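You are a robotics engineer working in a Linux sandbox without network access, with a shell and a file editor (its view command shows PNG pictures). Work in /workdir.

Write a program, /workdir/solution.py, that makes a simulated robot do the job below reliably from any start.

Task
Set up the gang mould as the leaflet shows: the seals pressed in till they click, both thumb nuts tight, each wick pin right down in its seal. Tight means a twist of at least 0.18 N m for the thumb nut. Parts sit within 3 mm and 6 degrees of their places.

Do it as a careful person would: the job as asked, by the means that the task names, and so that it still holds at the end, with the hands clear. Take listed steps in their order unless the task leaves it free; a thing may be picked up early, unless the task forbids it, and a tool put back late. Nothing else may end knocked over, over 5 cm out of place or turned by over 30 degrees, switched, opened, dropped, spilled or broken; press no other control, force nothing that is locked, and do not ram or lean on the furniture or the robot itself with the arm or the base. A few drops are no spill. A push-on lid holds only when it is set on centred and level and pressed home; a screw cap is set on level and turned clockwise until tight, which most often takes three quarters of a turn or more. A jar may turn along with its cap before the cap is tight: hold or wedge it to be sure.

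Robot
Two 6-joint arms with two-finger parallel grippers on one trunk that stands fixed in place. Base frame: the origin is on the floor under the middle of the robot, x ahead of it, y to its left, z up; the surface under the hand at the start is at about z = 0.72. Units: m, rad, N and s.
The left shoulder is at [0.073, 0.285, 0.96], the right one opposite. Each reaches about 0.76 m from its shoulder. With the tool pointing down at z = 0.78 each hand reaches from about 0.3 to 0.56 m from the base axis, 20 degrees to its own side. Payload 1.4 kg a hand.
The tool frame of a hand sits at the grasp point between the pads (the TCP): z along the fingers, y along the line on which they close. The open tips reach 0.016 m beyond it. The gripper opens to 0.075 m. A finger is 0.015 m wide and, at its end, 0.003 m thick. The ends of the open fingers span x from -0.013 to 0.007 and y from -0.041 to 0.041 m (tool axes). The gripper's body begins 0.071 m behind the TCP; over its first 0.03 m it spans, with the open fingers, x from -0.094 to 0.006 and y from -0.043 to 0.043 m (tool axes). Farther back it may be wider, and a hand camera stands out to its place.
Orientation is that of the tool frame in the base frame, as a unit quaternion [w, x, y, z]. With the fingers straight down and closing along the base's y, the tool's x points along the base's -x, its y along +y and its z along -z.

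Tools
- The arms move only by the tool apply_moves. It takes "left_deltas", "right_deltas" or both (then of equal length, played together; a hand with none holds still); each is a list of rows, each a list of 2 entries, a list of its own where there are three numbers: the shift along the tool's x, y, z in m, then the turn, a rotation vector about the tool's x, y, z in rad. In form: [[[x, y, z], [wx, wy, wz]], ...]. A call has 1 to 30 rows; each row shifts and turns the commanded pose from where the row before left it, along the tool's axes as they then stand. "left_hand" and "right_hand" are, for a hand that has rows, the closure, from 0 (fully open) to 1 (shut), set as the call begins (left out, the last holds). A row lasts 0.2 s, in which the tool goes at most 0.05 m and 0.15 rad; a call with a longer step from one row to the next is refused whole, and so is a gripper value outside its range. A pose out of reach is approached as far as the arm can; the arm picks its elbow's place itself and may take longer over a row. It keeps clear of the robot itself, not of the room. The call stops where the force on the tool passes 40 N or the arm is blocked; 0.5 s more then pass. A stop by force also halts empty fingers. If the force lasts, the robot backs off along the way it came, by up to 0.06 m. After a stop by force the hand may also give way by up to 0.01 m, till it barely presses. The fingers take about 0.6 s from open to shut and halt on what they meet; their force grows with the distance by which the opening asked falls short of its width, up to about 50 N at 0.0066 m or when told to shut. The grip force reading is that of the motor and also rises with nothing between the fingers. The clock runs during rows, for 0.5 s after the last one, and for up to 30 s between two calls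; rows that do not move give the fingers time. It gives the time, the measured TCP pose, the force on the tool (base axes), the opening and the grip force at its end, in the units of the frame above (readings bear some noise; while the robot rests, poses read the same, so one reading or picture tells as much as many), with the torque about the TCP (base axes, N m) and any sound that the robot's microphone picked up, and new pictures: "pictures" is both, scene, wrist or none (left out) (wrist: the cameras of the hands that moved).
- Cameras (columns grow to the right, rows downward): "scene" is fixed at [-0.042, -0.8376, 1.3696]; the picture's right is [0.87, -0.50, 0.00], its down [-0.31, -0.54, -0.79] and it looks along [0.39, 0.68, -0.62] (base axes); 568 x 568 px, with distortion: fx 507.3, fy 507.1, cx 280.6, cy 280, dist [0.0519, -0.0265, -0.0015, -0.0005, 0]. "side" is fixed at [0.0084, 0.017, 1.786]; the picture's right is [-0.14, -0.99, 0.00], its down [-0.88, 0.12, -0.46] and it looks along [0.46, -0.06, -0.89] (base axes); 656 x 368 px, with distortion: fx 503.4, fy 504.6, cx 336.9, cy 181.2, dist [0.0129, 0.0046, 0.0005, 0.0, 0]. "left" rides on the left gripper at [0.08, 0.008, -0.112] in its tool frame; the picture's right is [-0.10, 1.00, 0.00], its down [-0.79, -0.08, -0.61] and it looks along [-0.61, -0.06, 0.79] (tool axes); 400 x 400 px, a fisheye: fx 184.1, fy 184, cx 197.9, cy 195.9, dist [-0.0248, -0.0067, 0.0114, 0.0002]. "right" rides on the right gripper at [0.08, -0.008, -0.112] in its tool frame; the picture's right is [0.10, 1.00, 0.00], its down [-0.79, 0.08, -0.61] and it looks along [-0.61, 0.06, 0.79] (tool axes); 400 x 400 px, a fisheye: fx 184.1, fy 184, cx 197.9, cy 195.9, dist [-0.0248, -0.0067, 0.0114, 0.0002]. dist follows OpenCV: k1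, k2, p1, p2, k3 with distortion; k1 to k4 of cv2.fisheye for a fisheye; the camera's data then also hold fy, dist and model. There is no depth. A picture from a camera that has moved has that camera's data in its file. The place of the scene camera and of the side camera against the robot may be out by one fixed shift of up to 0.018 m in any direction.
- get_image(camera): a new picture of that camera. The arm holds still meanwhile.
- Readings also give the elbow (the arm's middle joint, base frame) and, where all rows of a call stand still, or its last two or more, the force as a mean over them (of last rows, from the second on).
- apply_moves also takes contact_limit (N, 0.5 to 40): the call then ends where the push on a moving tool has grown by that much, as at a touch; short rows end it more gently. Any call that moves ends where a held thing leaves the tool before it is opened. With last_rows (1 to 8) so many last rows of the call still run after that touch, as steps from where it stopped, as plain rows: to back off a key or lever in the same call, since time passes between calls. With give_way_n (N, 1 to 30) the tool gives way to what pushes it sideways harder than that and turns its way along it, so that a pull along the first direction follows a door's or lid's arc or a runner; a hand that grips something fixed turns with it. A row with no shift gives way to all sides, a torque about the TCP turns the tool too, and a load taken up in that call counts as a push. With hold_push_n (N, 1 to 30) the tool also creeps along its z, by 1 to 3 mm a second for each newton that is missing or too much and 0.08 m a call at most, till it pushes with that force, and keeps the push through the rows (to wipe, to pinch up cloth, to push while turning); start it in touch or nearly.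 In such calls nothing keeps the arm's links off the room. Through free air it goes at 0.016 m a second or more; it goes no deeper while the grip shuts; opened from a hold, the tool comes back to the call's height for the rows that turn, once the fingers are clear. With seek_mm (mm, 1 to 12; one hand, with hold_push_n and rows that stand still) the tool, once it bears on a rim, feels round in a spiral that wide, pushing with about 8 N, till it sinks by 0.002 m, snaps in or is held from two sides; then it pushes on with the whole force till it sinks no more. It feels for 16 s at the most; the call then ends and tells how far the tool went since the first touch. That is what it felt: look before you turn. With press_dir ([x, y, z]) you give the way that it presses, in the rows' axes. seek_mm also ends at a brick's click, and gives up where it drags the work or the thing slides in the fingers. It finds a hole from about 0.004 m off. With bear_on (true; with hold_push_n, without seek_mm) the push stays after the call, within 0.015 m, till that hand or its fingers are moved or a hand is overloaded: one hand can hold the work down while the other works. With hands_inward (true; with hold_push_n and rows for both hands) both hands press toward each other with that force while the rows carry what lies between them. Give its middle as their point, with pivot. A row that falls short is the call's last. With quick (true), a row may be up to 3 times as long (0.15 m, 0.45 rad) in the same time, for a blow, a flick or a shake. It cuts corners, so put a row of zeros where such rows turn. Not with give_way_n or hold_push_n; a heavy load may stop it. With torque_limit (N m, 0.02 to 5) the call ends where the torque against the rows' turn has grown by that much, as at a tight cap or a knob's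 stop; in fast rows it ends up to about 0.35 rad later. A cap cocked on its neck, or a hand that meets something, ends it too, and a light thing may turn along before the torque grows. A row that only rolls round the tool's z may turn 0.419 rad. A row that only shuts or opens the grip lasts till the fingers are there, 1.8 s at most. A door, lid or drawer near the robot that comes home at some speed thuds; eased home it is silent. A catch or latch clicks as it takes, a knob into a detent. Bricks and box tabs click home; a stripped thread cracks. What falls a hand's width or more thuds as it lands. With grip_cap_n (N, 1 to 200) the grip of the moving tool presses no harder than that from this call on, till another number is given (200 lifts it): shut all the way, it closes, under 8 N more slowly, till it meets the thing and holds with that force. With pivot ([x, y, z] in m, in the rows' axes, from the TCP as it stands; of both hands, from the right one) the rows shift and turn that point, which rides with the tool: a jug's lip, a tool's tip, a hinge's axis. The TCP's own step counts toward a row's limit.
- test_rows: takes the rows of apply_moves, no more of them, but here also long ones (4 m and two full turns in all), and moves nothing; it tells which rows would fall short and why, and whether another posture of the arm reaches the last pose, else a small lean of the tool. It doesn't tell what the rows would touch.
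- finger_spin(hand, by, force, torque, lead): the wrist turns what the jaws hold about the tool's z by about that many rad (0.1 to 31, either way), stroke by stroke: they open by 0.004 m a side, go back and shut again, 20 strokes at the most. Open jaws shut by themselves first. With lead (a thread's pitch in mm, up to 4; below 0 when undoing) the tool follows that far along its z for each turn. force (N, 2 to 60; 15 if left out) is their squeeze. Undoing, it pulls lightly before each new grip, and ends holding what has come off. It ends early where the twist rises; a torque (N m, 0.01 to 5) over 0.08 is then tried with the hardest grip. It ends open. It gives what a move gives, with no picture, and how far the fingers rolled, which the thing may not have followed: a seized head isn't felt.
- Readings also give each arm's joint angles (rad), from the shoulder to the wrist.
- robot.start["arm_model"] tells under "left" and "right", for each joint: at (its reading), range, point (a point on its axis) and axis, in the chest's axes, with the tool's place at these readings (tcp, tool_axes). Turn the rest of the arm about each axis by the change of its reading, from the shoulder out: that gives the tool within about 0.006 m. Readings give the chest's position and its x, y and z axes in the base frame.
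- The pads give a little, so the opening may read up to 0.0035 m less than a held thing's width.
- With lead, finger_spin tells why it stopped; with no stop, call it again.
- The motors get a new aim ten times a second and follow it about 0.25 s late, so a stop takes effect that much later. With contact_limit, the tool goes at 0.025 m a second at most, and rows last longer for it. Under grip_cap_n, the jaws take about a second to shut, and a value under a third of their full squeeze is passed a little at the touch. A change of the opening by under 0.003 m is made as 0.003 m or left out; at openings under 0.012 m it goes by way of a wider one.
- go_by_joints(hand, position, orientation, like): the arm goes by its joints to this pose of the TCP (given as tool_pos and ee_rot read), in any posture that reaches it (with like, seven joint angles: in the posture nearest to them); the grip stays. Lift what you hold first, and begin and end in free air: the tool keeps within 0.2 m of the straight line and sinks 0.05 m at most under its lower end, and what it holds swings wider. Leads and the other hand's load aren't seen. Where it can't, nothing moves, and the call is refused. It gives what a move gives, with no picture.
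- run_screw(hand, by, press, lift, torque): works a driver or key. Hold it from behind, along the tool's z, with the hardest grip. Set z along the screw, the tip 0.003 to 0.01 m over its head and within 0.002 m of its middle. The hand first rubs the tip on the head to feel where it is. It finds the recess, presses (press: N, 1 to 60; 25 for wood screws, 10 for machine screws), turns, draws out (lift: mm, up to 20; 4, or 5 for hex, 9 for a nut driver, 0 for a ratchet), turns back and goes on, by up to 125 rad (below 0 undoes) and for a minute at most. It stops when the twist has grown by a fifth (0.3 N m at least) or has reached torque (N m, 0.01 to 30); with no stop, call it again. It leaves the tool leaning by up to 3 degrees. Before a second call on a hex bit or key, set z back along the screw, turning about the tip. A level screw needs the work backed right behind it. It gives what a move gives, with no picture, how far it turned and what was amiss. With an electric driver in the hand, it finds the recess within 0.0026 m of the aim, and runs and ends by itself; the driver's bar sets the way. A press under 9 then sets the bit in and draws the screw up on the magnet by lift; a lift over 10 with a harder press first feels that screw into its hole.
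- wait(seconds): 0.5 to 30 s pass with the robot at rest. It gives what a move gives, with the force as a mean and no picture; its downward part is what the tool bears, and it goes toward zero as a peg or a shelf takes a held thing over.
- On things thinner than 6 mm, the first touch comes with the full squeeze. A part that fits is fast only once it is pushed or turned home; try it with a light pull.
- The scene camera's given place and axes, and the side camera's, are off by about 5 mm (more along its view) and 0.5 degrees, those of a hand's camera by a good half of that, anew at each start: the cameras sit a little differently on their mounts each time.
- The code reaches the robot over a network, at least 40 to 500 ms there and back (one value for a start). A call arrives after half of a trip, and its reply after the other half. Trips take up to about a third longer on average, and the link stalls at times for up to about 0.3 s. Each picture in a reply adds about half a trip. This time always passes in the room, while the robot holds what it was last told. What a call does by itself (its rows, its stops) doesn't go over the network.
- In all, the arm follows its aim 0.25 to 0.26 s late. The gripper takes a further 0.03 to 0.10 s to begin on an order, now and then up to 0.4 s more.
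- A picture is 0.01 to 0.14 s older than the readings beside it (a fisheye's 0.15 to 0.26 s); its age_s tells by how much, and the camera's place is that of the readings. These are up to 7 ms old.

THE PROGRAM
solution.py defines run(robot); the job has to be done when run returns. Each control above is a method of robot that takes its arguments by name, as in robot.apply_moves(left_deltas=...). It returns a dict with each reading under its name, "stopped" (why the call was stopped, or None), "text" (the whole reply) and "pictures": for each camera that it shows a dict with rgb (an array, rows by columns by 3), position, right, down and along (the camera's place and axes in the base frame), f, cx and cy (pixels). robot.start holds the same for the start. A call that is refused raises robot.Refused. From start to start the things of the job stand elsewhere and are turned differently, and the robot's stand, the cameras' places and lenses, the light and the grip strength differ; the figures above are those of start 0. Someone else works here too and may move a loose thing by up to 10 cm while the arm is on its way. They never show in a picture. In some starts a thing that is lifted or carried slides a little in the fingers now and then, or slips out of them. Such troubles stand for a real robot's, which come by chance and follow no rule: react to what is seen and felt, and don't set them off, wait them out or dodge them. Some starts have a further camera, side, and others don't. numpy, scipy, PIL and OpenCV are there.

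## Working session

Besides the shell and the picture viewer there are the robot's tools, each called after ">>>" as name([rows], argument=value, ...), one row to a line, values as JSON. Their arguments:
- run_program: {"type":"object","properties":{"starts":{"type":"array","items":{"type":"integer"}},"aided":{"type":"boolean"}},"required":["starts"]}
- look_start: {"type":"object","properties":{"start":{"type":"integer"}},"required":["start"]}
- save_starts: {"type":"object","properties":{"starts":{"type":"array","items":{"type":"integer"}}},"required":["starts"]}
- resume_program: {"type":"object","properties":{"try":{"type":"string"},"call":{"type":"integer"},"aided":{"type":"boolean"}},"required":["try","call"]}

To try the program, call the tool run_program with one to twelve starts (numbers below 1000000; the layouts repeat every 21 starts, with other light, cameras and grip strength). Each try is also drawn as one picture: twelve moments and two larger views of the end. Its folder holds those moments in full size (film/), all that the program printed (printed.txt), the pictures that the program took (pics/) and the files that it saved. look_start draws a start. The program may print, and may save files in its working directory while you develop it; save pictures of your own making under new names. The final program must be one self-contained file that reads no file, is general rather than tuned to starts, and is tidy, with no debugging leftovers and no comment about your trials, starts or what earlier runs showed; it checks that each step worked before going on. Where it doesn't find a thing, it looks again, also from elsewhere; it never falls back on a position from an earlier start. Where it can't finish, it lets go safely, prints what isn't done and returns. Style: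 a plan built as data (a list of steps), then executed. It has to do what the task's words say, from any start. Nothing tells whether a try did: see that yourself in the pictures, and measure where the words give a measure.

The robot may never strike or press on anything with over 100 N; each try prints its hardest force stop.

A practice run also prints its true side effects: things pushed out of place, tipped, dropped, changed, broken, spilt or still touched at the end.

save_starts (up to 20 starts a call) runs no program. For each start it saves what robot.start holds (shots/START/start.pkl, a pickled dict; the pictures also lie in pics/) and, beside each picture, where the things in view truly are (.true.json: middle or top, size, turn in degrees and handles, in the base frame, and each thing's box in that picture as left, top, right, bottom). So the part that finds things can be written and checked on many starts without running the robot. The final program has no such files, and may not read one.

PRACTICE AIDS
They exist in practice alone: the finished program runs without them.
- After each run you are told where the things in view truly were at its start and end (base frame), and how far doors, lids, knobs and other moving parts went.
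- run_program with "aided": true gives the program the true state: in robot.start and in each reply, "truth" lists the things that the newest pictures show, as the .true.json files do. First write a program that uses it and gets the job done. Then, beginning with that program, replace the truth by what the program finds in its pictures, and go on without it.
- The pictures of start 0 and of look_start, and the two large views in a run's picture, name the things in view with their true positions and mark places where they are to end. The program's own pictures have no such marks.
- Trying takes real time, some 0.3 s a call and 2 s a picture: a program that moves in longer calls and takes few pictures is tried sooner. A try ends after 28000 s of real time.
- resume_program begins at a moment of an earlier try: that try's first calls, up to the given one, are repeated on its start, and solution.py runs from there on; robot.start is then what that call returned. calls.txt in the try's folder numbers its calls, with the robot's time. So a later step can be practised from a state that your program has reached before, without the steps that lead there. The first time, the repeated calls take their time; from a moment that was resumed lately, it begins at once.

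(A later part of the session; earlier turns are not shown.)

```bash
cd /workdir && cat s/i_steps.py s/j_plan.py
```

```text
# ---------------------------------------------------------------- the steps of the job

NUT_GAP = NUTS.width + 0.012
TIGHT = 0.25  # twist beyond the wrist's own friction
ASTRAY = shift(MM * np.array(list(product((-6, 0, 6), (-6, 0, 6), (0, 7, 14)))))
GAUGE_SPOTS = 2 * [[-0.12, -0.02, 0.05], [-0.15, -0.06, 0.06], [-0.11, -0.1, 0.045]]  # seen from the rack
PIN_NUDGES = shift(MM * np.array([[[0, 0, 0], [3, 0, 0], [-3, 0, 0]], [[0, 0, 0], [0, 3, 0], [0, -3, 0]],
                                  [[0, 0, 0], [5, 0, 0], [-5, 0, 0]]]))


class Job(Handler):
    """Seats each kind of part in its own way, and checks that it sits."""

    def lower(self, arm, goal, heights):
        """Works the held part down its seat, stop by stop."""
        for height in heights:
            tool = shift(height * Z) @ goal @ inv(arm.hold)
            arm.slide(tool, 0.03)
            for push in (2.0, 3.0, 4.0):
                arm.wiggle(arm.joints_for(tool), place_of(arm.hold), push, 0.5 * push)
                if self.is_down(arm, goal, height + 0.003):
                    break
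            else:
                raise Trouble(f"the {arm.part.kind.name} sticks on its way down")

    def sits(self, arm, part, proud=0.0):
        """Looks whether a part that was let go is in its seat, or at most `proud` above it."""
        kind, halfway = part.kind, shift(proud / 2 * Z)
        frame = part.seat @ shift(kind.spot[1] * Z)
        for look in range(3):
            if look:
                arm.setbacks.append(arm.tool())
                arm = self.face(part)
            view = self.look(arm)
            match = best_fit(view, [(kind.shape, part.seat @ halfway)], spread(0.002, 0.002 + proud / 3, 0.03, 1e-5),
                             frame @ halfway, self.others(part), ASTRAY)
            pose, offset = match.pose @ shift(-kind.spot[1] * Z), place_of(match.pose - frame)
            note('  seen', kind.name, match.count, f2([match.support, spot_share(view, pose, *kind.spot)]), mm(six_of(inv(frame) @ match.pose)))  #D
            if match.support > (0.4 if spot_share(view, pose, *kind.spot) > 0.15 else 0.7):
                part.pose = pose
                return norm(offset - np.clip(offset[2], 0, proud) * Z) < 0.0045 and (part.clicked or kind is not SEALS)
        self.parts.remove(part)
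        raise Trouble(f"the {kind.name} is not at its place")

    def face(self, part):
        """Brings a camera close to the seat of a part; returns its arm."""
        kind, seating = part.kind, self.seating(part.kind, part.seat, part)
        arm = min(self.arms, key=lambda arm: seating[arm].min())
        k, j = np.unravel_index(seating[arm].argmin(), seating[arm].shape)
        self.park(self.other(arm))
        arm.open_to(kind.width + 0.012)
        self.travel(arm, part.seat @ turn(2, kind.yaws[j]) @ inv(kind.holds[k]) @ shift(-BACK_OFF * Z))
        return arm

    def put(self, kind, y, insert, proud=0.0):
        """Sees to it that a part of this kind sits in its seat, and returns it. `insert` takes it in, in the hand."""
        seat = self.seat(kind, y)
        part = self.brought_to(seat)
        if part and part.seated:
            return part
        for arm in self.arms:
            if arm.part and arm.part is not part:
                self.put_back(arm)
        if not part or part in [arm.part for arm in self.arms] or not self.sits(self.face(part), part, proud):
            arm, goal = self.fetch(kind, seat)
            part = arm.part
            part.seat = seat
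            insert(arm, goal)
            self.let_go(arm)
            if not self.sits(arm, part, proud):
                raise Trouble(f"the {kind.name} does not sit right")
        part.pose, part.seated = seat, True
        return part

    def press_seal(self, y):
        def insert(arm, goal):
            for _ in self.entries(arm, shift(SEALS.entry * Z) @ goal, 0.0016):
                q = arm.q
                for force in (18, 22, 26, 30, 33):
                    arm.press(q, place_of(arm.hold), force)
                    self.is_down(arm, goal, 0)  #D
                    if arm.part.clicked:
                        return

        self.put(SEALS, y, insert)

    def stand_tube(self, y):
        def insert(arm, goal):
            self.enter(arm, shift(TUBES.entry * Z) @ goal, 0.0045)
            self.lower(arm, goal, [0])

        self.put(TUBES, y, insert)

    def lay_plate(self):
        def insert(arm, goal):
            self.travel(arm, shift(0.55 * place_of(self.rest - goal) * [1, 1, 0] + 0.06 * Z) @ goal @ inv(arm.hold))
            self.measure_hold(arm)
            self.enter(arm, shift(PLATES.entry * Z) @ goal, 0.0045)
            self.lower(arm, goal, [0.02, 0.01, 0])

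        self.put(PLATES, 0, insert)

    def fasten_nut(self, y):
        def insert(arm, goal):
            self.enter(arm, shift(NUTS.entry * Z) @ goal, 0.0045)
            self.lower(arm, goal, [0.015, 0.007])

        nut = self.put(NUTS, y, insert, proud=0.008)
        nut.seated = False
        if not self.sits(self.tighten(nut), nut):
            raise Trouble("the nut is not down on the plate")
        nut.pose, nut.seated = nut.seat, True

    def widest_stroke(self, nut):
        """The arm that can best turn a nut, and its tool's poses over one clockwise stroke."""
        holds, options = grips(0.0145), []
        for arm in self.arms:
            costs = self.rate(arm, holds, nut.pose @ turn(2, YAWS), 0.004, NUT_GAP, self.obstacles(nut))
            for span in range(3, 15):
                worst = np.lib.stride_tricks.sliding_window_view(costs, span + 1, axis=1).max(-1)
                k, first = np.unravel_index(worst.argmin(), worst.shape)
                yaws = np.linspace(YAWS[first + span], YAWS[first], 4 * int(span / 1.7) + 5)
                options.append((worst[k, first] + 8 / span, arm, nut.pose @ turn(2, yaws) @ inv(holds[k])))
        cost, arm, tools = min(options, key=lambda option: option[0])
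        note('stroke', arm.side, f2(cost), len(tools), f2(np.arccos(-tools[0, 2, 2]) / DEG))  #D
        if cost == np.inf:
            raise Trouble("no hand can turn the nut")
        return arm, tools

    def twist(self, arm, q, wait, **options):
        """One stroke with the fingers shut, and the way back with them open; returns the readings at its end."""
        arm.closure = 1.0
        with suppress(Trouble):
            arm.play(np.vstack([q[:1]] * wait + [arm.pressing(q[1:], TIP, -Z)]), **options)
        reading, reached = arm.reading, norm(q - arm.aim).argmin()
        note('   twist', options, len(q), reading[arm.side + "_moment"][2], reached, mm(arm.opening))  #D
        arm.open_to(NUT_GAP)
        arm.play([arm.aim] * (3 if reading["stopped"] else 1) + list(q[reached::-1]), quick=True)
        return reading

    def holds_out(self, arm, q, force):
        """Whether the nut stops a slow stroke with the twist that it needs."""
        arm.grip(force)
        arm.send([STILL] * 2)
        return "torque grew" in (self.twist(arm, q, 0, torque_limit=TIGHT)["stopped"] or "")

    def tighten(self, nut):
        """Runs a nut down its stud with quick strokes till it stops two firm ones; returns the arm that did it."""
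        arm, tools = self.widest_stroke(nut)
        self.park(self.other(arm))
        arm.open_to(NUT_GAP)
        self.travel(arm, tools[0] @ shift(-BACK_OFF * Z))
        for _ in range(2):
            self.look(arm)
            arm.slide(tools[0])
        q, moments, force = arm.joints_for(tools), [], 30
        for number in range(1, 1400 // len(q)):
            reading = self.twist(arm, q[::4], 3, grip_cap_n=15, quick=True)
            if reading[arm.side + "_gripper_width"] < NUTS.width / 2 and not reading["stopped"]:
                raise Trouble("the fingers miss the nut")
            moments.append(reading[arm.side + "_moment"][2])
            if reading["stopped"] or moments[-1] > np.median(moments) + 0.06 or number % 9 == 0:
                if self.holds_out(arm, q[:13], force) and self.holds_out(arm, q[:13], force):
                    arm.slide(arm.tool() @ shift(-BACK_OFF * Z))
                    return arm
                force += 3
        raise Trouble("the nut does not go tight")

    def set_cap(self, y):
        def insert(arm, goal):
            self.enter(arm, shift(CAPS.entry * Z) @ goal, 0.004)
            self.lower(arm, goal, [0])

        try:
            return self.put(CAPS, y, insert)
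        except OutOfReach:
            if not self.loose(CAPS):
                raise
            self.drag_out(self.loose(CAPS)[0])
            return self.put(CAPS, y, insert)

    def gauge_pin(self, arm):
        """Holds the pin over bare table, in front of the rack if it can, to see where its point is."""
        yaw = yaw_of(arm.tool() @ arm.hold)
        for spot in [*carry(self.rack, GAUGE_SPOTS), *(carry(spot, 0.05 * Z) for spot in self.free_spots())]:
            poses = standing(*spot, YAWS)
            costs = self.rate(arm, arm.hold[None], poses, 0, PINS.width, self.obstacles(arm.part))[0]
            if costs.min() < np.inf:
                self.travel(arm, poses[(costs + 0.3 * abs(YAWS - yaw)).argmin()] @ inv(arm.hold))
                if self.measure_hold(arm, with_point=True):
                    return
        raise Trouble("the pin's point is not seen")

    def thread(self, arm, mouth, cap=None):
        """Gets the held pin's point into a hole. The hub of a cap is measured anew from close by."""
        for nudges in PIN_NUDGES:
            self.gauge_pin(arm)
            view = self.hover(arm, mouth)
            if cap:
                self.locate(cap, view)
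                mouth = standing(*carry(cap.pose, HUB_TOP * Z), yaw_of(mouth))
            for aim in mouth @ nudges:
                self.peck(arm, aim, 0.012)
                if not self.is_down(arm, aim, -0.008):
                    arm.wiggle(arm.joints_for(shift(-0.006 * Z) @ aim @ inv(arm.hold)), TIP, 2.0, 0.9)
                    if not self.is_down(arm, aim, -0.008):
                        continue
                return
            arm.come_down(shift(2 * HOVER * Z) @ mouth @ inv(arm.hold))
        raise Trouble("the pin's point does not go into its hole")

    def push_pin(self, y):
        def insert(arm, goal):
            self.thread(arm, shift(PINS.entry * Z) @ goal, cap)
            arm.go_on_down(shift(0.003 * Z) @ goal @ inv(arm.hold), 0.05)
            self.is_down(arm, goal, 0)  #D
            q = arm.joints_for(goal @ inv(arm.hold))
            for force in (8, 12, 16):
                arm.press(q, TIP, force)
                if self.is_down(arm, goal, 0.001, 0.01) and force > 8:
                    return
            if not self.is_down(arm, goal, 0.004, 0.012):
                raise Trouble("the pin does not go down into its seal")

        cap = self.set_cap(y)
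        self.put(PINS, y, insert)

    def drag_out(self, cap):
        """Gets a cap from behind the pins: hooks it with one of them, drags it round the rack and puts the pin back."""
        x, y, _ = carry(inv(self.rack), place_of(cap.pose))
        corners = np.array([[x, y, 0], [min(x, 0.055), min(y, -0.14), 0], [-0.045, min(y, -0.15), 0]])
        way = carry(self.rack, np.vstack([np.linspace(a, b, 5)[:-1] for a, b in zip(corners, corners[1:])] + [corners[2]]))
        poses = standing(way[:, :1], way[:, 1:2], TABLE + 0.007, YAWS).reshape(-1, 4, 4)
        arm, options = self.arms[1], []
        for pin in self.loose(PINS):
            taking = self.taking(arm, PINS, pin.pose, self.obstacles(pin))
            dragging = self.rate(arm, PINS.holds, poses, 0.027, PINS.width, self.obstacles(pin))
            dragging = dragging.reshape(-1, len(way), len(YAWS)).max(1)
            total = taking.min(1) + dragging.min(1)
            k = total.argmin()
            options.append((total[k], pin, PINS.holds[k], YAWS[taking[k].argmin()], YAWS[dragging[k].argmin()]))
        cost, pin, hold, taking_yaw, dragging_yaw = min(options, key=lambda option: option[0])
        note('drag', f2([cost, np.arccos(-hold[2, 2]) / DEG, taking_yaw / DEG, dragging_yaw / DEG]), mm(place_of(pin.pose)), mm(corners))  #D
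        if cost == np.inf:
            raise Trouble("a cap is out of reach")
        self.pick(arm, pin, hold, taking_yaw)
        self.thread(arm, standing(*carry(cap.pose, HUB_TOP * Z), dragging_yaw), cap)
        for corner in carry(self.rack, corners[1:]):
            arm.slide(standing(*corner[:2], TABLE + 0.007, dragging_yaw) @ inv(arm.hold), 0.05)
        cap.pose = standing(*place_of(arm.tool() @ arm.hold)[:2])
        arm.slide(shift(0.03 * Z) @ arm.tool())
        self.put_back(arm)

    def put_back(self, arm):
        """Returns the held part to where it was taken from, or else puts it down in a free place."""
        part = arm.part
        part.seat = None
        if tilt_of(part.home) > 0.3:
            part.kind = FALLEN.get(part.kind, part.kind)
        try:
            if part.kind is PINS:
                self.thread(arm, shift(0.037 * Z) @ part.home)
                arm.go_on_down(part.home @ inv(arm.hold), 0.04)
                self.is_down(arm, part.home, 0)  #D
                self.let_go(arm)
                part.pose = standing(*place_of(part.home))
            else:
                self.set_down(arm, part.home)
                part.doubtful |= part.kind in TWO_FACED
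        except Trouble:
            if not arm.holding:
                raise
            self.set_aside(arm)

    def recover(self, afresh):
        """After a trouble: lifts what is still held clear, or puts it back to begin afresh, and frees empty hands."""
        for arm in self.arms:
            part = arm.part
            arm.glide([arm.q])
            if abs(arm.aim - posture(arm, *PARK)).max() > 0.1:
                arm.setbacks.append(arm.tool())
            if arm.holding and not part.clicked:
                with suppress(Trouble):
                    self.lift(arm)
                if afresh or part.seat is None:
                    self.put_back(arm)
            elif abs(arm.aim - posture(arm, *PARK)).max() > 0.1:
                if part:
                    part.pose = arm.tool() @ arm.hold
                    self.lose(part)
                arm.part, arm.weight = None, 0.0
                arm.open_to(arm.opening + 0.01)
                arm.send([STILL] * 2)
                with suppress(Trouble):
                    arm.slide(arm.tool() @ shift(-BACK_OFF * Z))
        if self.rack is not None and any(map(self.missing, KINDS)):
            self.look_again()


# ---------------------------------------------------------------- the plan

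@dataclass
class Step:
    text: str
    action: callable
    arguments: tuple = ()


def for_each(text, action, places):
    return [Step(text.format(number), action, (y,)) for number, y in enumerate(places, 1)]


PLAN = [
    Step("find the mould and its parts", Job.survey),
    Step("bring out the parts that stand behind the mould", Job.bring_out),
    *for_each("press seal {} in till it clicks", Job.press_seal, POCKETS),
    *for_each("stand tube {} on its seal", Job.stand_tube, POCKETS),
    Step("lay the clamp plate over the tubes", Job.lay_plate),
    *for_each("screw thumb nut {} tight", Job.fasten_nut, POSTS),
    *for_each("set cap {} on its tube", Job.set_cap, POCKETS[::-1]),
    *for_each("push wick pin {} down into its seal", Job.push_pin, POCKETS[::-1]),
]
ATTEMPTS = 10


def perform(job, step):
    for attempt in range(ATTEMPTS):
        try:
            if attempt:
                job.recover(afresh=attempt % 2 == 0)
            return step.action(job, *step.arguments)
        except Trouble as trouble:
            print(f"Could not yet {step.text}: {trouble}.")
            note('TROUBLE', job.robot.n, step.text, trouble)  #D
    raise Trouble(f"could not {step.text}")


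def run(robot):
    job, todo = Job(robot), list(PLAN)
    old = resumed(robot)  #D
    if old: job, todo = old, PLAN[old.__dict__.get('done', 2 + sum(p.seated for p in old.parts)):]; job.__class__ = Job  #D
    try:
        while todo:
            perform(job, todo[0])
            todo.pop(0)
            job.done = len(PLAN) - len(todo); checkpoint(job, PLAN[job.done - 1].action.__name__)  #D
    except Trouble as trouble:
        print(f"Stopping: {trouble}. Not done: {'; '.join(step.text for step in todo)}.")
        with suppress(Trouble):
            job.recover(afresh=True)
    for arm in job.arms:
        with suppress(Trouble):
            job.park(arm)
```

```bash
cd /workdir && cat s/a_geometry.py s/b_shapes.py
```

```text
"""Sets up the gang mould: seals, tubes, clamp plate, thumb nuts, caps and wick pins.

Each hand first calibrates its camera against its own fingers, and its arm against the plate and the base.
Every part is then found in pictures, picked up, measured in the hand, steered into its place and checked.
Poses are 4x4 matrices in the base frame; units are m, rad and N.
"""
from contextlib import suppress
from copy import copy
from dataclasses import dataclass, replace
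from itertools import product

import cv2
import numpy as np
from scipy.ndimage import gaussian_filter1d
from scipy.spatial.transform import Rotation

# ---------------------------------------------------------------- geometry

X, Y, Z = np.eye(3)
MM = 0.001
DEG = np.pi / 180
TABLE = 0.72


class Trouble(Exception):
    """An action did not work out; the text says how."""


class OutOfReach(Trouble):
    """No hand can get at a part."""


def turn(axis, angle):
    """Rotation about axis 0, 1 or 2, for one angle or an array of them."""
    angle = np.asarray(angle, float)
    T = np.broadcast_to(np.eye(4), angle.shape + (4, 4)).copy()
    i, j = (axis + 1) % 3, (axis + 2) % 3
    T[..., i, i] = T[..., j, j] = np.cos(angle)
    T[..., j, i] = np.sin(angle)
    T[..., i, j] = -np.sin(angle)
    return T


def shift(vector):
    vector = np.asarray(vector, float)
    T = np.broadcast_to(np.eye(4), vector.shape[:-1] + (4, 4)).copy()
    T[..., :3, 3] = vector
    return T


def rigid(six):
    """The pose that a shift and a rotation vector stand for."""
    six = np.array(six, float)
    T = shift(six[..., :3])
    T[..., :3, :3] = Rotation.from_rotvec(six[..., 3:]).as_matrix()
    return T


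def six_of(T):
    return np.concatenate([T[..., :3, 3], Rotation.from_matrix(T[..., :3, :3]).as_rotvec()], -1)


inv = np.linalg.inv


def norm(vectors):
    return np.linalg.norm(vectors, axis=-1)


def place_of(T):
    return T[..., :3, 3]


def carry(T, points):
    """Points of a frame, seen from outside it; T may be a stack of poses."""
    points = np.asarray(points, float)
    if points.ndim == 1:
        return T[..., :3, :3] @ points + place_of(T)
    return points @ np.swapaxes(T[..., :3, :3], -1, -2) + place_of(T)[..., None, :]


def standing(x, y, z=TABLE, yaw=0.0):
    return shift(np.stack(np.broadcast_arrays(x, y, z), -1)) @ turn(2, yaw)


def yaw_of(T):
    return np.arctan2(T[..., 1, 0], T[..., 0, 0])


def tilt_of(T):
    return np.arccos(np.clip(T[..., 2, 2], -1, 1))


def spread(xy, z, tilt, yaw):
    """Covariance of a pose from its standard deviations."""
    return np.diag(np.square([xy, xy, z, tilt, tilt, yaw]))


# ---------------------------------------------------------------- the arm's kinematics

SHOULDER = {"left": np.array([0.06, 0.3, 0.96]), "right": np.array([0.06, -0.3, 0.96])}
UPPER_ARM, FOREARM, FOREARM_BEND = 0.264, np.hypot(0.245, 0.06), np.arctan2(0.06, 0.245)
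LINKS = shift([[0, 0, 0], [0.02, 0, 0], [0, 0, UPPER_ARM], [0.245, 0, 0.06], [0, 0, -0.074], [0, 0, 0]])
JOINT_AXES = (2, 1, 1, 1, 0, 2)
JOINT_ZEROS = np.array([0, 0, 1, 1, 0, 0]) * np.pi / 2
JOINT_LIMITS = np.array([[-2.0, -1.536, 0.035, -1.536, -1.536, -2.059], [2.0, 2.059, 3.054, 1.536, 1.536, 2.059]])
JOINT_STIFFNESS = np.array([80, 80, 80, 10, 10, 10.0])
FINGERS_DOWN = turn(1, np.pi)
FLANGE_TO_TOOL = FINGERS_DOWN @ shift([0.044, 0, 0.1663])


def leaning(yaw, pitch):
    """Tool orientation: the fingers point `pitch` off the vertical toward `yaw` and close on a level line."""
    return turn(2, yaw) @ turn(1, -np.asarray(pitch)) @ FINGERS_DOWN


def joint_frames(side, q):
    """The frames of the six joints, then the tool's."""
    T, frames = shift(SHOULDER[side]), []
    for j in range(6):
        T = T @ LINKS[j] @ turn(JOINT_AXES[j], q[..., j] - JOINT_ZEROS[j])
        frames.append(T)
    return frames + [T @ FLANGE_TO_TOOL]


def forward(side, q):
    return joint_frames(side, q)[-1]


def inverse(side, T):
    """Joint angles for tool poses; NaN where a pose is too far away."""
    flange = T @ inv(FLANGE_TO_TOOL)
    wrist = place_of(flange) - SHOULDER[side]
    azimuth = np.arctan2(wrist[..., 1], wrist[..., 0])
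    local = turn(2, -azimuth) @ flange
    pitch = np.arctan2(-local[..., 0, 2], local[..., 2, 2])
    roll = np.arcsin(np.clip(-local[..., 1, 2], -1, 1))
    spin = np.arctan2(local[..., 1, 0], local[..., 1, 1])
    out = norm(wrist[..., :2]) - 0.074 * np.sin(pitch) - 0.02
    up = wrist[..., 2] + 0.074 * np.cos(pitch)
    cosine = (out ** 2 + up ** 2 - UPPER_ARM ** 2 - FOREARM ** 2) / (2 * UPPER_ARM * FOREARM)
    bend = np.arccos(np.where(abs(cosine) < 1, cosine, np.nan))
    lift = np.arctan2(out, up) - np.arctan2(FOREARM * np.sin(bend), UPPER_ARM + FOREARM * np.cos(bend))
    elbow = bend + FOREARM_BEND
    return np.stack([azimuth, lift, elbow, np.pi - lift - elbow - pitch, roll, spin], -1)


def joint_room(q):
    """How far the joints are from their limits and from a stretched elbow; negative if out of reach."""
    room = np.minimum(q - JOINT_LIMITS[0], JOINT_LIMITS[1] - q).min(-1)
    return np.nan_to_num(np.minimum(room, (q[..., 2] - FOREARM_BEND - 0.2) / 2), nan=-1.0)


def levers(side, q, point):
    """Motion of a point that rides on the tool (three rows) and the tool's turn (three rows) per joint."""
    frames = joint_frames(side, q)
    axes = np.stack([frames[j][..., :3, JOINT_AXES[j]] for j in range(6)], -2)
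    pivots = np.stack([place_of(frame) for frame in frames[:6]], -2)
    return np.swapaxes(np.concatenate([np.cross(axes, point[..., None, :] - pivots), axes], -1), -1, -2)


# ---------------------------------------------------------------- shapes of the parts and of the hand

PLAIN = np.zeros(3)  # an edge with any change of colour; the others name the colour that lies inside it
BLUISH = np.array([-1, 0, 1]) / np.sqrt(2)
REDDISH = np.array([1, -2, 0]) / np.sqrt(5)
GREENISH = np.array([-3, 5, -2]) / np.sqrt(38)
BRASSY = np.array([0, 0, -1])
DARK = -np.ones(3) / np.sqrt(3)
ANY, FAR, NEAR = 0, -1, 1  # an edge counts from all sides, or only on the side away from or toward the camera


def edge_rows(points, tangents, outwards, tint, side):
    columns = [points, tangents, outwards, tint, [side]]
    return np.hstack([np.broadcast_to(c, (len(points), np.shape(c)[-1])) for c in columns])


def rim(radius, z, tint, side=ANY, y=0.0, count=32):
    """A level circle; with a negative radius it is the rim of a hole."""
    angles = (np.arange(count) + 0.5) * 2 * np.pi / count
    out = np.stack([np.cos(angles), np.sin(angles), 0 * angles], 1)
    return edge_rows([0, y, z] + abs(radius) * out, np.cross(Z, out), np.sign(radius) * out, tint, side)


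def stroke(a, b, outward, tint, side=ANY, step=0.005):
    a, b = np.array(a, float), np.array(b, float)
    count = max(2, round(norm(b - a) / step))
    points = a + (np.arange(count)[:, None] + 0.5) / count * (b - a)
    return edge_rows(points, (b - a) / norm(b - a), outward, tint, side)


def border(hx, hy, z, tint, side=ANY, corner=0.006):
    """A level rectangle without its corners."""
    return np.vstack([stroke([s * hx, corner - hy, z], [s * hx, hy - corner, z], s * X, tint, side) for s in (-1, 1)]
                     + [stroke([corner - hx, s * hy, z], [hx - corner, s * hy, z], s * Y, tint, side, 0.003)
                        for s in (-1, 1)])


def drum(radius, z0, z1, y=0.0, x=0.0):
    return [x, y, 0, 0, radius, z0, z1]


def block(hx, hy, z0, z1, x=0.0, y=0.0):
    return [x, y, hx, hy, 0, z0, z1]


class Shape:
    """A rigid thing in its own frame, whose origin is the middle of its foot.

    `solids` (drums and blocks) give its bulk. `edges` and `flanks` (radius, z0, z1, y, tint of a round wall)
    give what a camera sees of it.
    """

    def __init__(self, solids, edges=(), flanks=()):
        self.solids = np.array(solids, float).reshape(-1, 7)
        self.edges = np.vstack([np.zeros((0, 13)), *edges])
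        self.flanks = list(flanks)

    def distance(self, points):
        """Signed distance of points from the bulk."""
        p, s = points[..., None, :], self.solids
        dx, dy = abs(p[..., 0] - s[:, 0]) - s[:, 2], abs(p[..., 1] - s[:, 1]) - s[:, 3]
        out = np.hypot(np.maximum(dx, 0), np.maximum(dy, 0)) + np.minimum(np.maximum(dx, dy), 0) - s[:, 4]
        up = np.maximum(s[:, 5] - p[..., 2], p[..., 2] - s[:, 6])
        return (np.hypot(np.maximum(out, 0), np.maximum(up, 0)) + np.minimum(np.maximum(out, up), 0)).min(-1)

    def hides(self, eye, points, margin=0.0):
        """Which of the points lie behind the bulk."""
        s, ray = self.solids, (points - eye)[:, None] + 1e-9
        reach = s[:, 2:4] + s[:, 4:5]
        low, high = np.c_[s[:, :2] - reach, s[:, 5]] - margin, np.c_[s[:, :2] + reach, s[:, 6]] + margin
        a, b = (low - eye) / ray, (high - eye) / ray
        first, last = np.maximum(np.minimum(a, b).max(-1), 0), np.minimum(np.maximum(a, b).min(-1), 1)
        axis, flat = s[:, :2] - eye[:2], ray[..., :2]
        nearest = np.clip((axis * flat).sum(-1) / (flat ** 2).sum(-1), first, last)
        return ((first < last) & ((s[:, 4] == 0) | (norm(nearest[..., None] * flat - axis) < s[:, 4] + margin))).any(1)

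    def outline(self, eye):
        """The edges that can be seen from a point."""
        facing = ((eye - self.edges[:, :3]) * self.edges[:, 6:9]).sum(1)
        rows = [self.edges[facing * self.edges[:, 12] >= 0]]
        for radius, z0, z1, y, tint in self.flanks:
            dx, dy = eye[0], eye[1] - y
            if np.hypot(dx, dy) > 1.2 * radius:
                for angle in np.arctan2(dy, dx) + np.array([-1, 1]) * np.arccos(radius / np.hypot(dx, dy)):
                    out = np.array([np.cos(angle), np.sin(angle), 0])
                    rows.append(stroke([0, y, z0] + radius * out, [0, y, z1] + radius * out, out, tint, step=0.003))
        rows = np.vstack(rows)
        return rows[~self.hides(eye, rows[:, :3], -0.3 * MM)]


class Tumbled(Shape):
    """A round part that may lie any way up. Its edges are its silhouette, in pictures that are keyed to its colour.

    `middle` is the height on its axis about which it is turned, and `holes` has the height, the side (1 for
    the top, -1 for the foot) and the radius of each dark hole on the axis.
    """

    def __init__(self, shape, middle, holes=()):
        rims = []
        for (radius, *ends), end in product(shape.solids[:, 4:], (0, 1)):
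            rims.append(rim(radius, ends[end], -DARK, count=8 + int(2 * radius / MM)))
            rims[-1][:, 8] = 2 * end - 1
        super().__init__(shape.solids, rims, [(*solid, 0, -DARK) for solid in shape.solids[:, 4:]])
        self.middle, self.holes, self.length = middle, holes, shape.solids[:, 6].max()

    def outline(self, eye):
        rows = super().outline(eye)
        rays = rows[:, :3] - eye
        across = np.cross(rays, rows[:, 3:6])
        rows[:, 6:9] = across * (np.sign((across * rows[:, 6:9]).sum(1)) / (norm(across) + 1e-12))[:, None]
        return rows[~self.hides(eye, eye + 2 * (rays + 0.4 * MM * rows[:, 6:9]))]

    def lying(self, tilt):
        """Its pose on a floor through the origin, with the axis tilted that far and the middle over the origin."""
        lowest = (self.solids[:, 5:] * np.cos(tilt) - self.solids[:, 4:5] * np.sin(tilt)).min()
        return shift([-self.middle * np.sin(tilt), 0, -lowest]) @ turn(1, tilt)


POCKETS = (np.arange(4) - 1.5) * 0.054
POSTS = np.array([-0.14, 0.14])
BASE_TOP, POST_TOP, STUD_TOP = 0.016, 0.0965, 0.1335
PLATE_REST = TABLE + 0.012

BASE = Shape([block(0.04, 0.16, 0, BASE_TOP)] + [drum(0.01, 0, POST_TOP, y) for y in POSTS]
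             + [drum(0.004, POST_TOP, STUD_TOP, y) for y in POSTS],
             [border(0.0402, 0.1599, BASE_TOP, BLUISH)]
             + [rim(-0.0199, BASE_TOP, PLAIN, y=y, count=24) for y in POCKETS])
PLATE = Shape([block(0.028, 0.158, 0, 0.008)],
              [border(0.0278, 0.1578, 0.008, BLUISH, FAR)]
              + [rim(-0.0195, 0.008, BLUISH, FAR, y, 24) for y in POCKETS]
              + [rim(-0.0041, 0.008, BLUISH, FAR, y, 8) for y in POSTS])
SEAL = Shape([drum(0.019, 0, 0.007), drum(0.0156, 0.007, 0.015), drum(0.013, 0.015, 0.0166)],
             [rim(0.019, 0, REDDISH, NEAR), rim(0.019, 0.007, REDDISH, FAR), rim(0.0141, 0.0166, REDDISH, FAR),
              rim(0.0156, 0.00704, PLAIN, NEAR)],
             [(0.019, 0, 0.007, 0, REDDISH), (0.0156, 0.009, 0.015, 0, REDDISH)])
TUBE = Shape([drum(0.019, 0, 0.102), drum(0.0228, 0.073, 0.076), drum(0.017, 0.102, 0.104)],
             [rim(-0.0157, 0.104, -DARK), rim(0.019, 0.102, PLAIN, NEAR), rim(0.02275, 0.076, PLAIN),
              rim(0.019, 0.0761, PLAIN, NEAR), rim(0.019, 0, PLAIN, NEAR)],
             [(0.019, 0.078, 0.101, 0, PLAIN), (0.019, 0.002, 0.07, 0, PLAIN)])
HUB_TOP = 0.019
CAP = Shape([drum(0.023, 0, 0.0156), drum(0.0065, 0.0156, HUB_TOP)],
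            [rim(0.0229, 0, GREENISH, NEAR), rim(0.0229, 0.0156, GREENISH, FAR), rim(-0.0195, 0.0156, PLAIN, FAR)],
            [(0.0229, 0, 0.0156, 0, GREENISH)])
NUT = Shape([drum(0.0146, 0.0075, 0.0204), drum(0.0081, 0, 0.0075)],
            [rim(0.0146, 0.0075, BRASSY, NEAR), rim(0.0146, 0.0204, PLAIN), rim(-0.004, 0.0204, -DARK, count=12),
             rim(0.0081, 0, PLAIN, NEAR, count=16)],
            [(0.0146, 0.0075, 0.0204, 0, BRASSY), (0.0081, 0, 0.0075, 0, PLAIN)])
PIN = Shape([drum(0.0064, 0.129, 0.1457), drum(0.0015, 0, 0.129)],
            [rim(0.0064, 0.129, DARK, NEAR, count=12), rim(0.0064, 0.1457, DARK, FAR, count=12)],
            [(0.0064, 0.129, 0.1457, 0, DARK), (0.0017, 0.008, 0.126, 0, DARK)])
RACKED_PIN = Shape(PIN.solids, [PIN.edges], [PIN.flanks[0], (0.0017, 0.045, 0.126, 0, DARK)])
PIN_POINT = 0.0015  # the height at which the rod is last seen
RACK = Shape([block(0.014, 0.09, 0, 0.04)])
MOULD = Shape([block(0.028, 0.158, 0, 0.125), block(0.023, 0.104, 0, 0.136)])
REST = Shape([block(0.036, 0.004, -0.012, 0, y=y) for y in (-0.117, 0.117)] + [block(0.005, 0.117, -0.012, -0.008)])
TRUNK = Shape([block(0.147, 0.42, 0.797, 0.851)] + [drum(0.05, 0.8, 1.044, y, x=0.049) for y in (-0.3, 0.3)])
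RACK_HOLES = (np.arange(4) - 1.5) * 0.046
LEAFLET_LEAN = turn(1, 30 * DEG)
LEAFLET = Shape([block(0.1, 0.214, 0, 0.297, x=0.1)],
                [stroke(-0.2126 * Y, 0.2126 * Y, -Z, BLUISH, step=0.01)]
                + [stroke(s * 0.2126 * Y, s * 0.2126 * Y + 0.09 * Z, s * Y, BLUISH) for s in (-1, 1)])

# A finger from its tip to its root: z, thickness and front edge, in the tool frame.
FINGER = MM * np.array([[16, 2.4, -4], [14, 2.6, -5.5], [7, 3.9, -11.5], [0, 5.1, -17.2], [-7, 6.2, -22.1],
                        [-14, 7.7, -26.5], [-22, 11, -31.6], [-34, 15.9, -39.5], [-46, 20.8, -66], [-56, 24, -92],
                        [-71, 24, -94]])
TIP = np.array([0.003, 0, 0.012])  # the middle of the finger tips' round ends, in the tool frame
FINGER_BACK = 0.0064
CAMERA_MOUNT = {
    side: np.array([[0.0976 * s, -0.78694, -0.60926, 0.0801], [0.99522, 0.0773 * s, 0.05965 * s, y],
                    [0, -0.61217, 0.79072, z], [0, 0, 0, 1]])
    for side, s, y, z in (("left", -1, 0.0086, -0.1117), ("right", 1, -0.0069, -0.112))}


def finger_shape(opening):
    """The dark outline of both fingers as the hand's own camera sees it."""
    edges = []
    for s in (-1, 1):
        outer = [[FINGER_BACK - 0.0087 * z, s * (opening / 2 + thick), z] for z, thick, _ in FINGER[1:9]]
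        inner = [[x * MM, s * opening / 2, z * MM]
                 for x, z in ((-6.84, 12), (-14.32, 4), (-21.47, -6), (-28.93, -18), (-38.14, -32))]
        for line, outward in ((outer, s * Y), (inner, -s * Y)):
            edges += [stroke(a, b, outward, DARK, step=0.0025) for a, b in zip(line, line[1:])]
    return Shape([], edges)


def hand_pieces(opening):
    """Corner points of convex pieces that make up the hand."""
    pieces = [np.array(list(product((-0.094, 0.012), (-0.05, 0.05), (-0.069, -0.101)))),
              np.array(list(product((-0.075, -0.012), (-0.033, 0.033), (-0.101, -0.22))))]
    for s, upper in product((-1, 1), range(1, len(FINGER))):
        pieces.append(np.array([[x, s * (opening / 2 + y), z] for z, thick, front in FINGER[upper - 1:upper + 1]
                                for x in (front, FINGER_BACK) for y in (0, thick)]))
    return pieces


def hand_balls(opening):
    """Balls (x, y, z, radius) that fill the hand, with some margin on all but the fingers."""
    balls = [[x, s * (opening / 2 + thick / 2), z - 0.001, thick / 2] for s in (-1, 1) for z, thick, front in FINGER[1:-1]
             for x in np.linspace(front + thick / 2, FINGER_BACK - thick / 2, 4)]
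    balls += [[x, y, -0.086, 0.022] for x in (-0.079, -0.044, -0.008) for y in (-0.033, 0, 0.033)]
    balls += [[-0.044, 0, z, 0.038] for z in (-0.125, -0.165, -0.205, -0.24)] + [[-0.09, 0, -0.175, 0.04]]
    balls += [[0.015, 0, -0.12, 0.02], [0.05, 0, -0.125, 0.02], [0.088, 0, -0.118, 0.027]]
    return np.array(balls)
```

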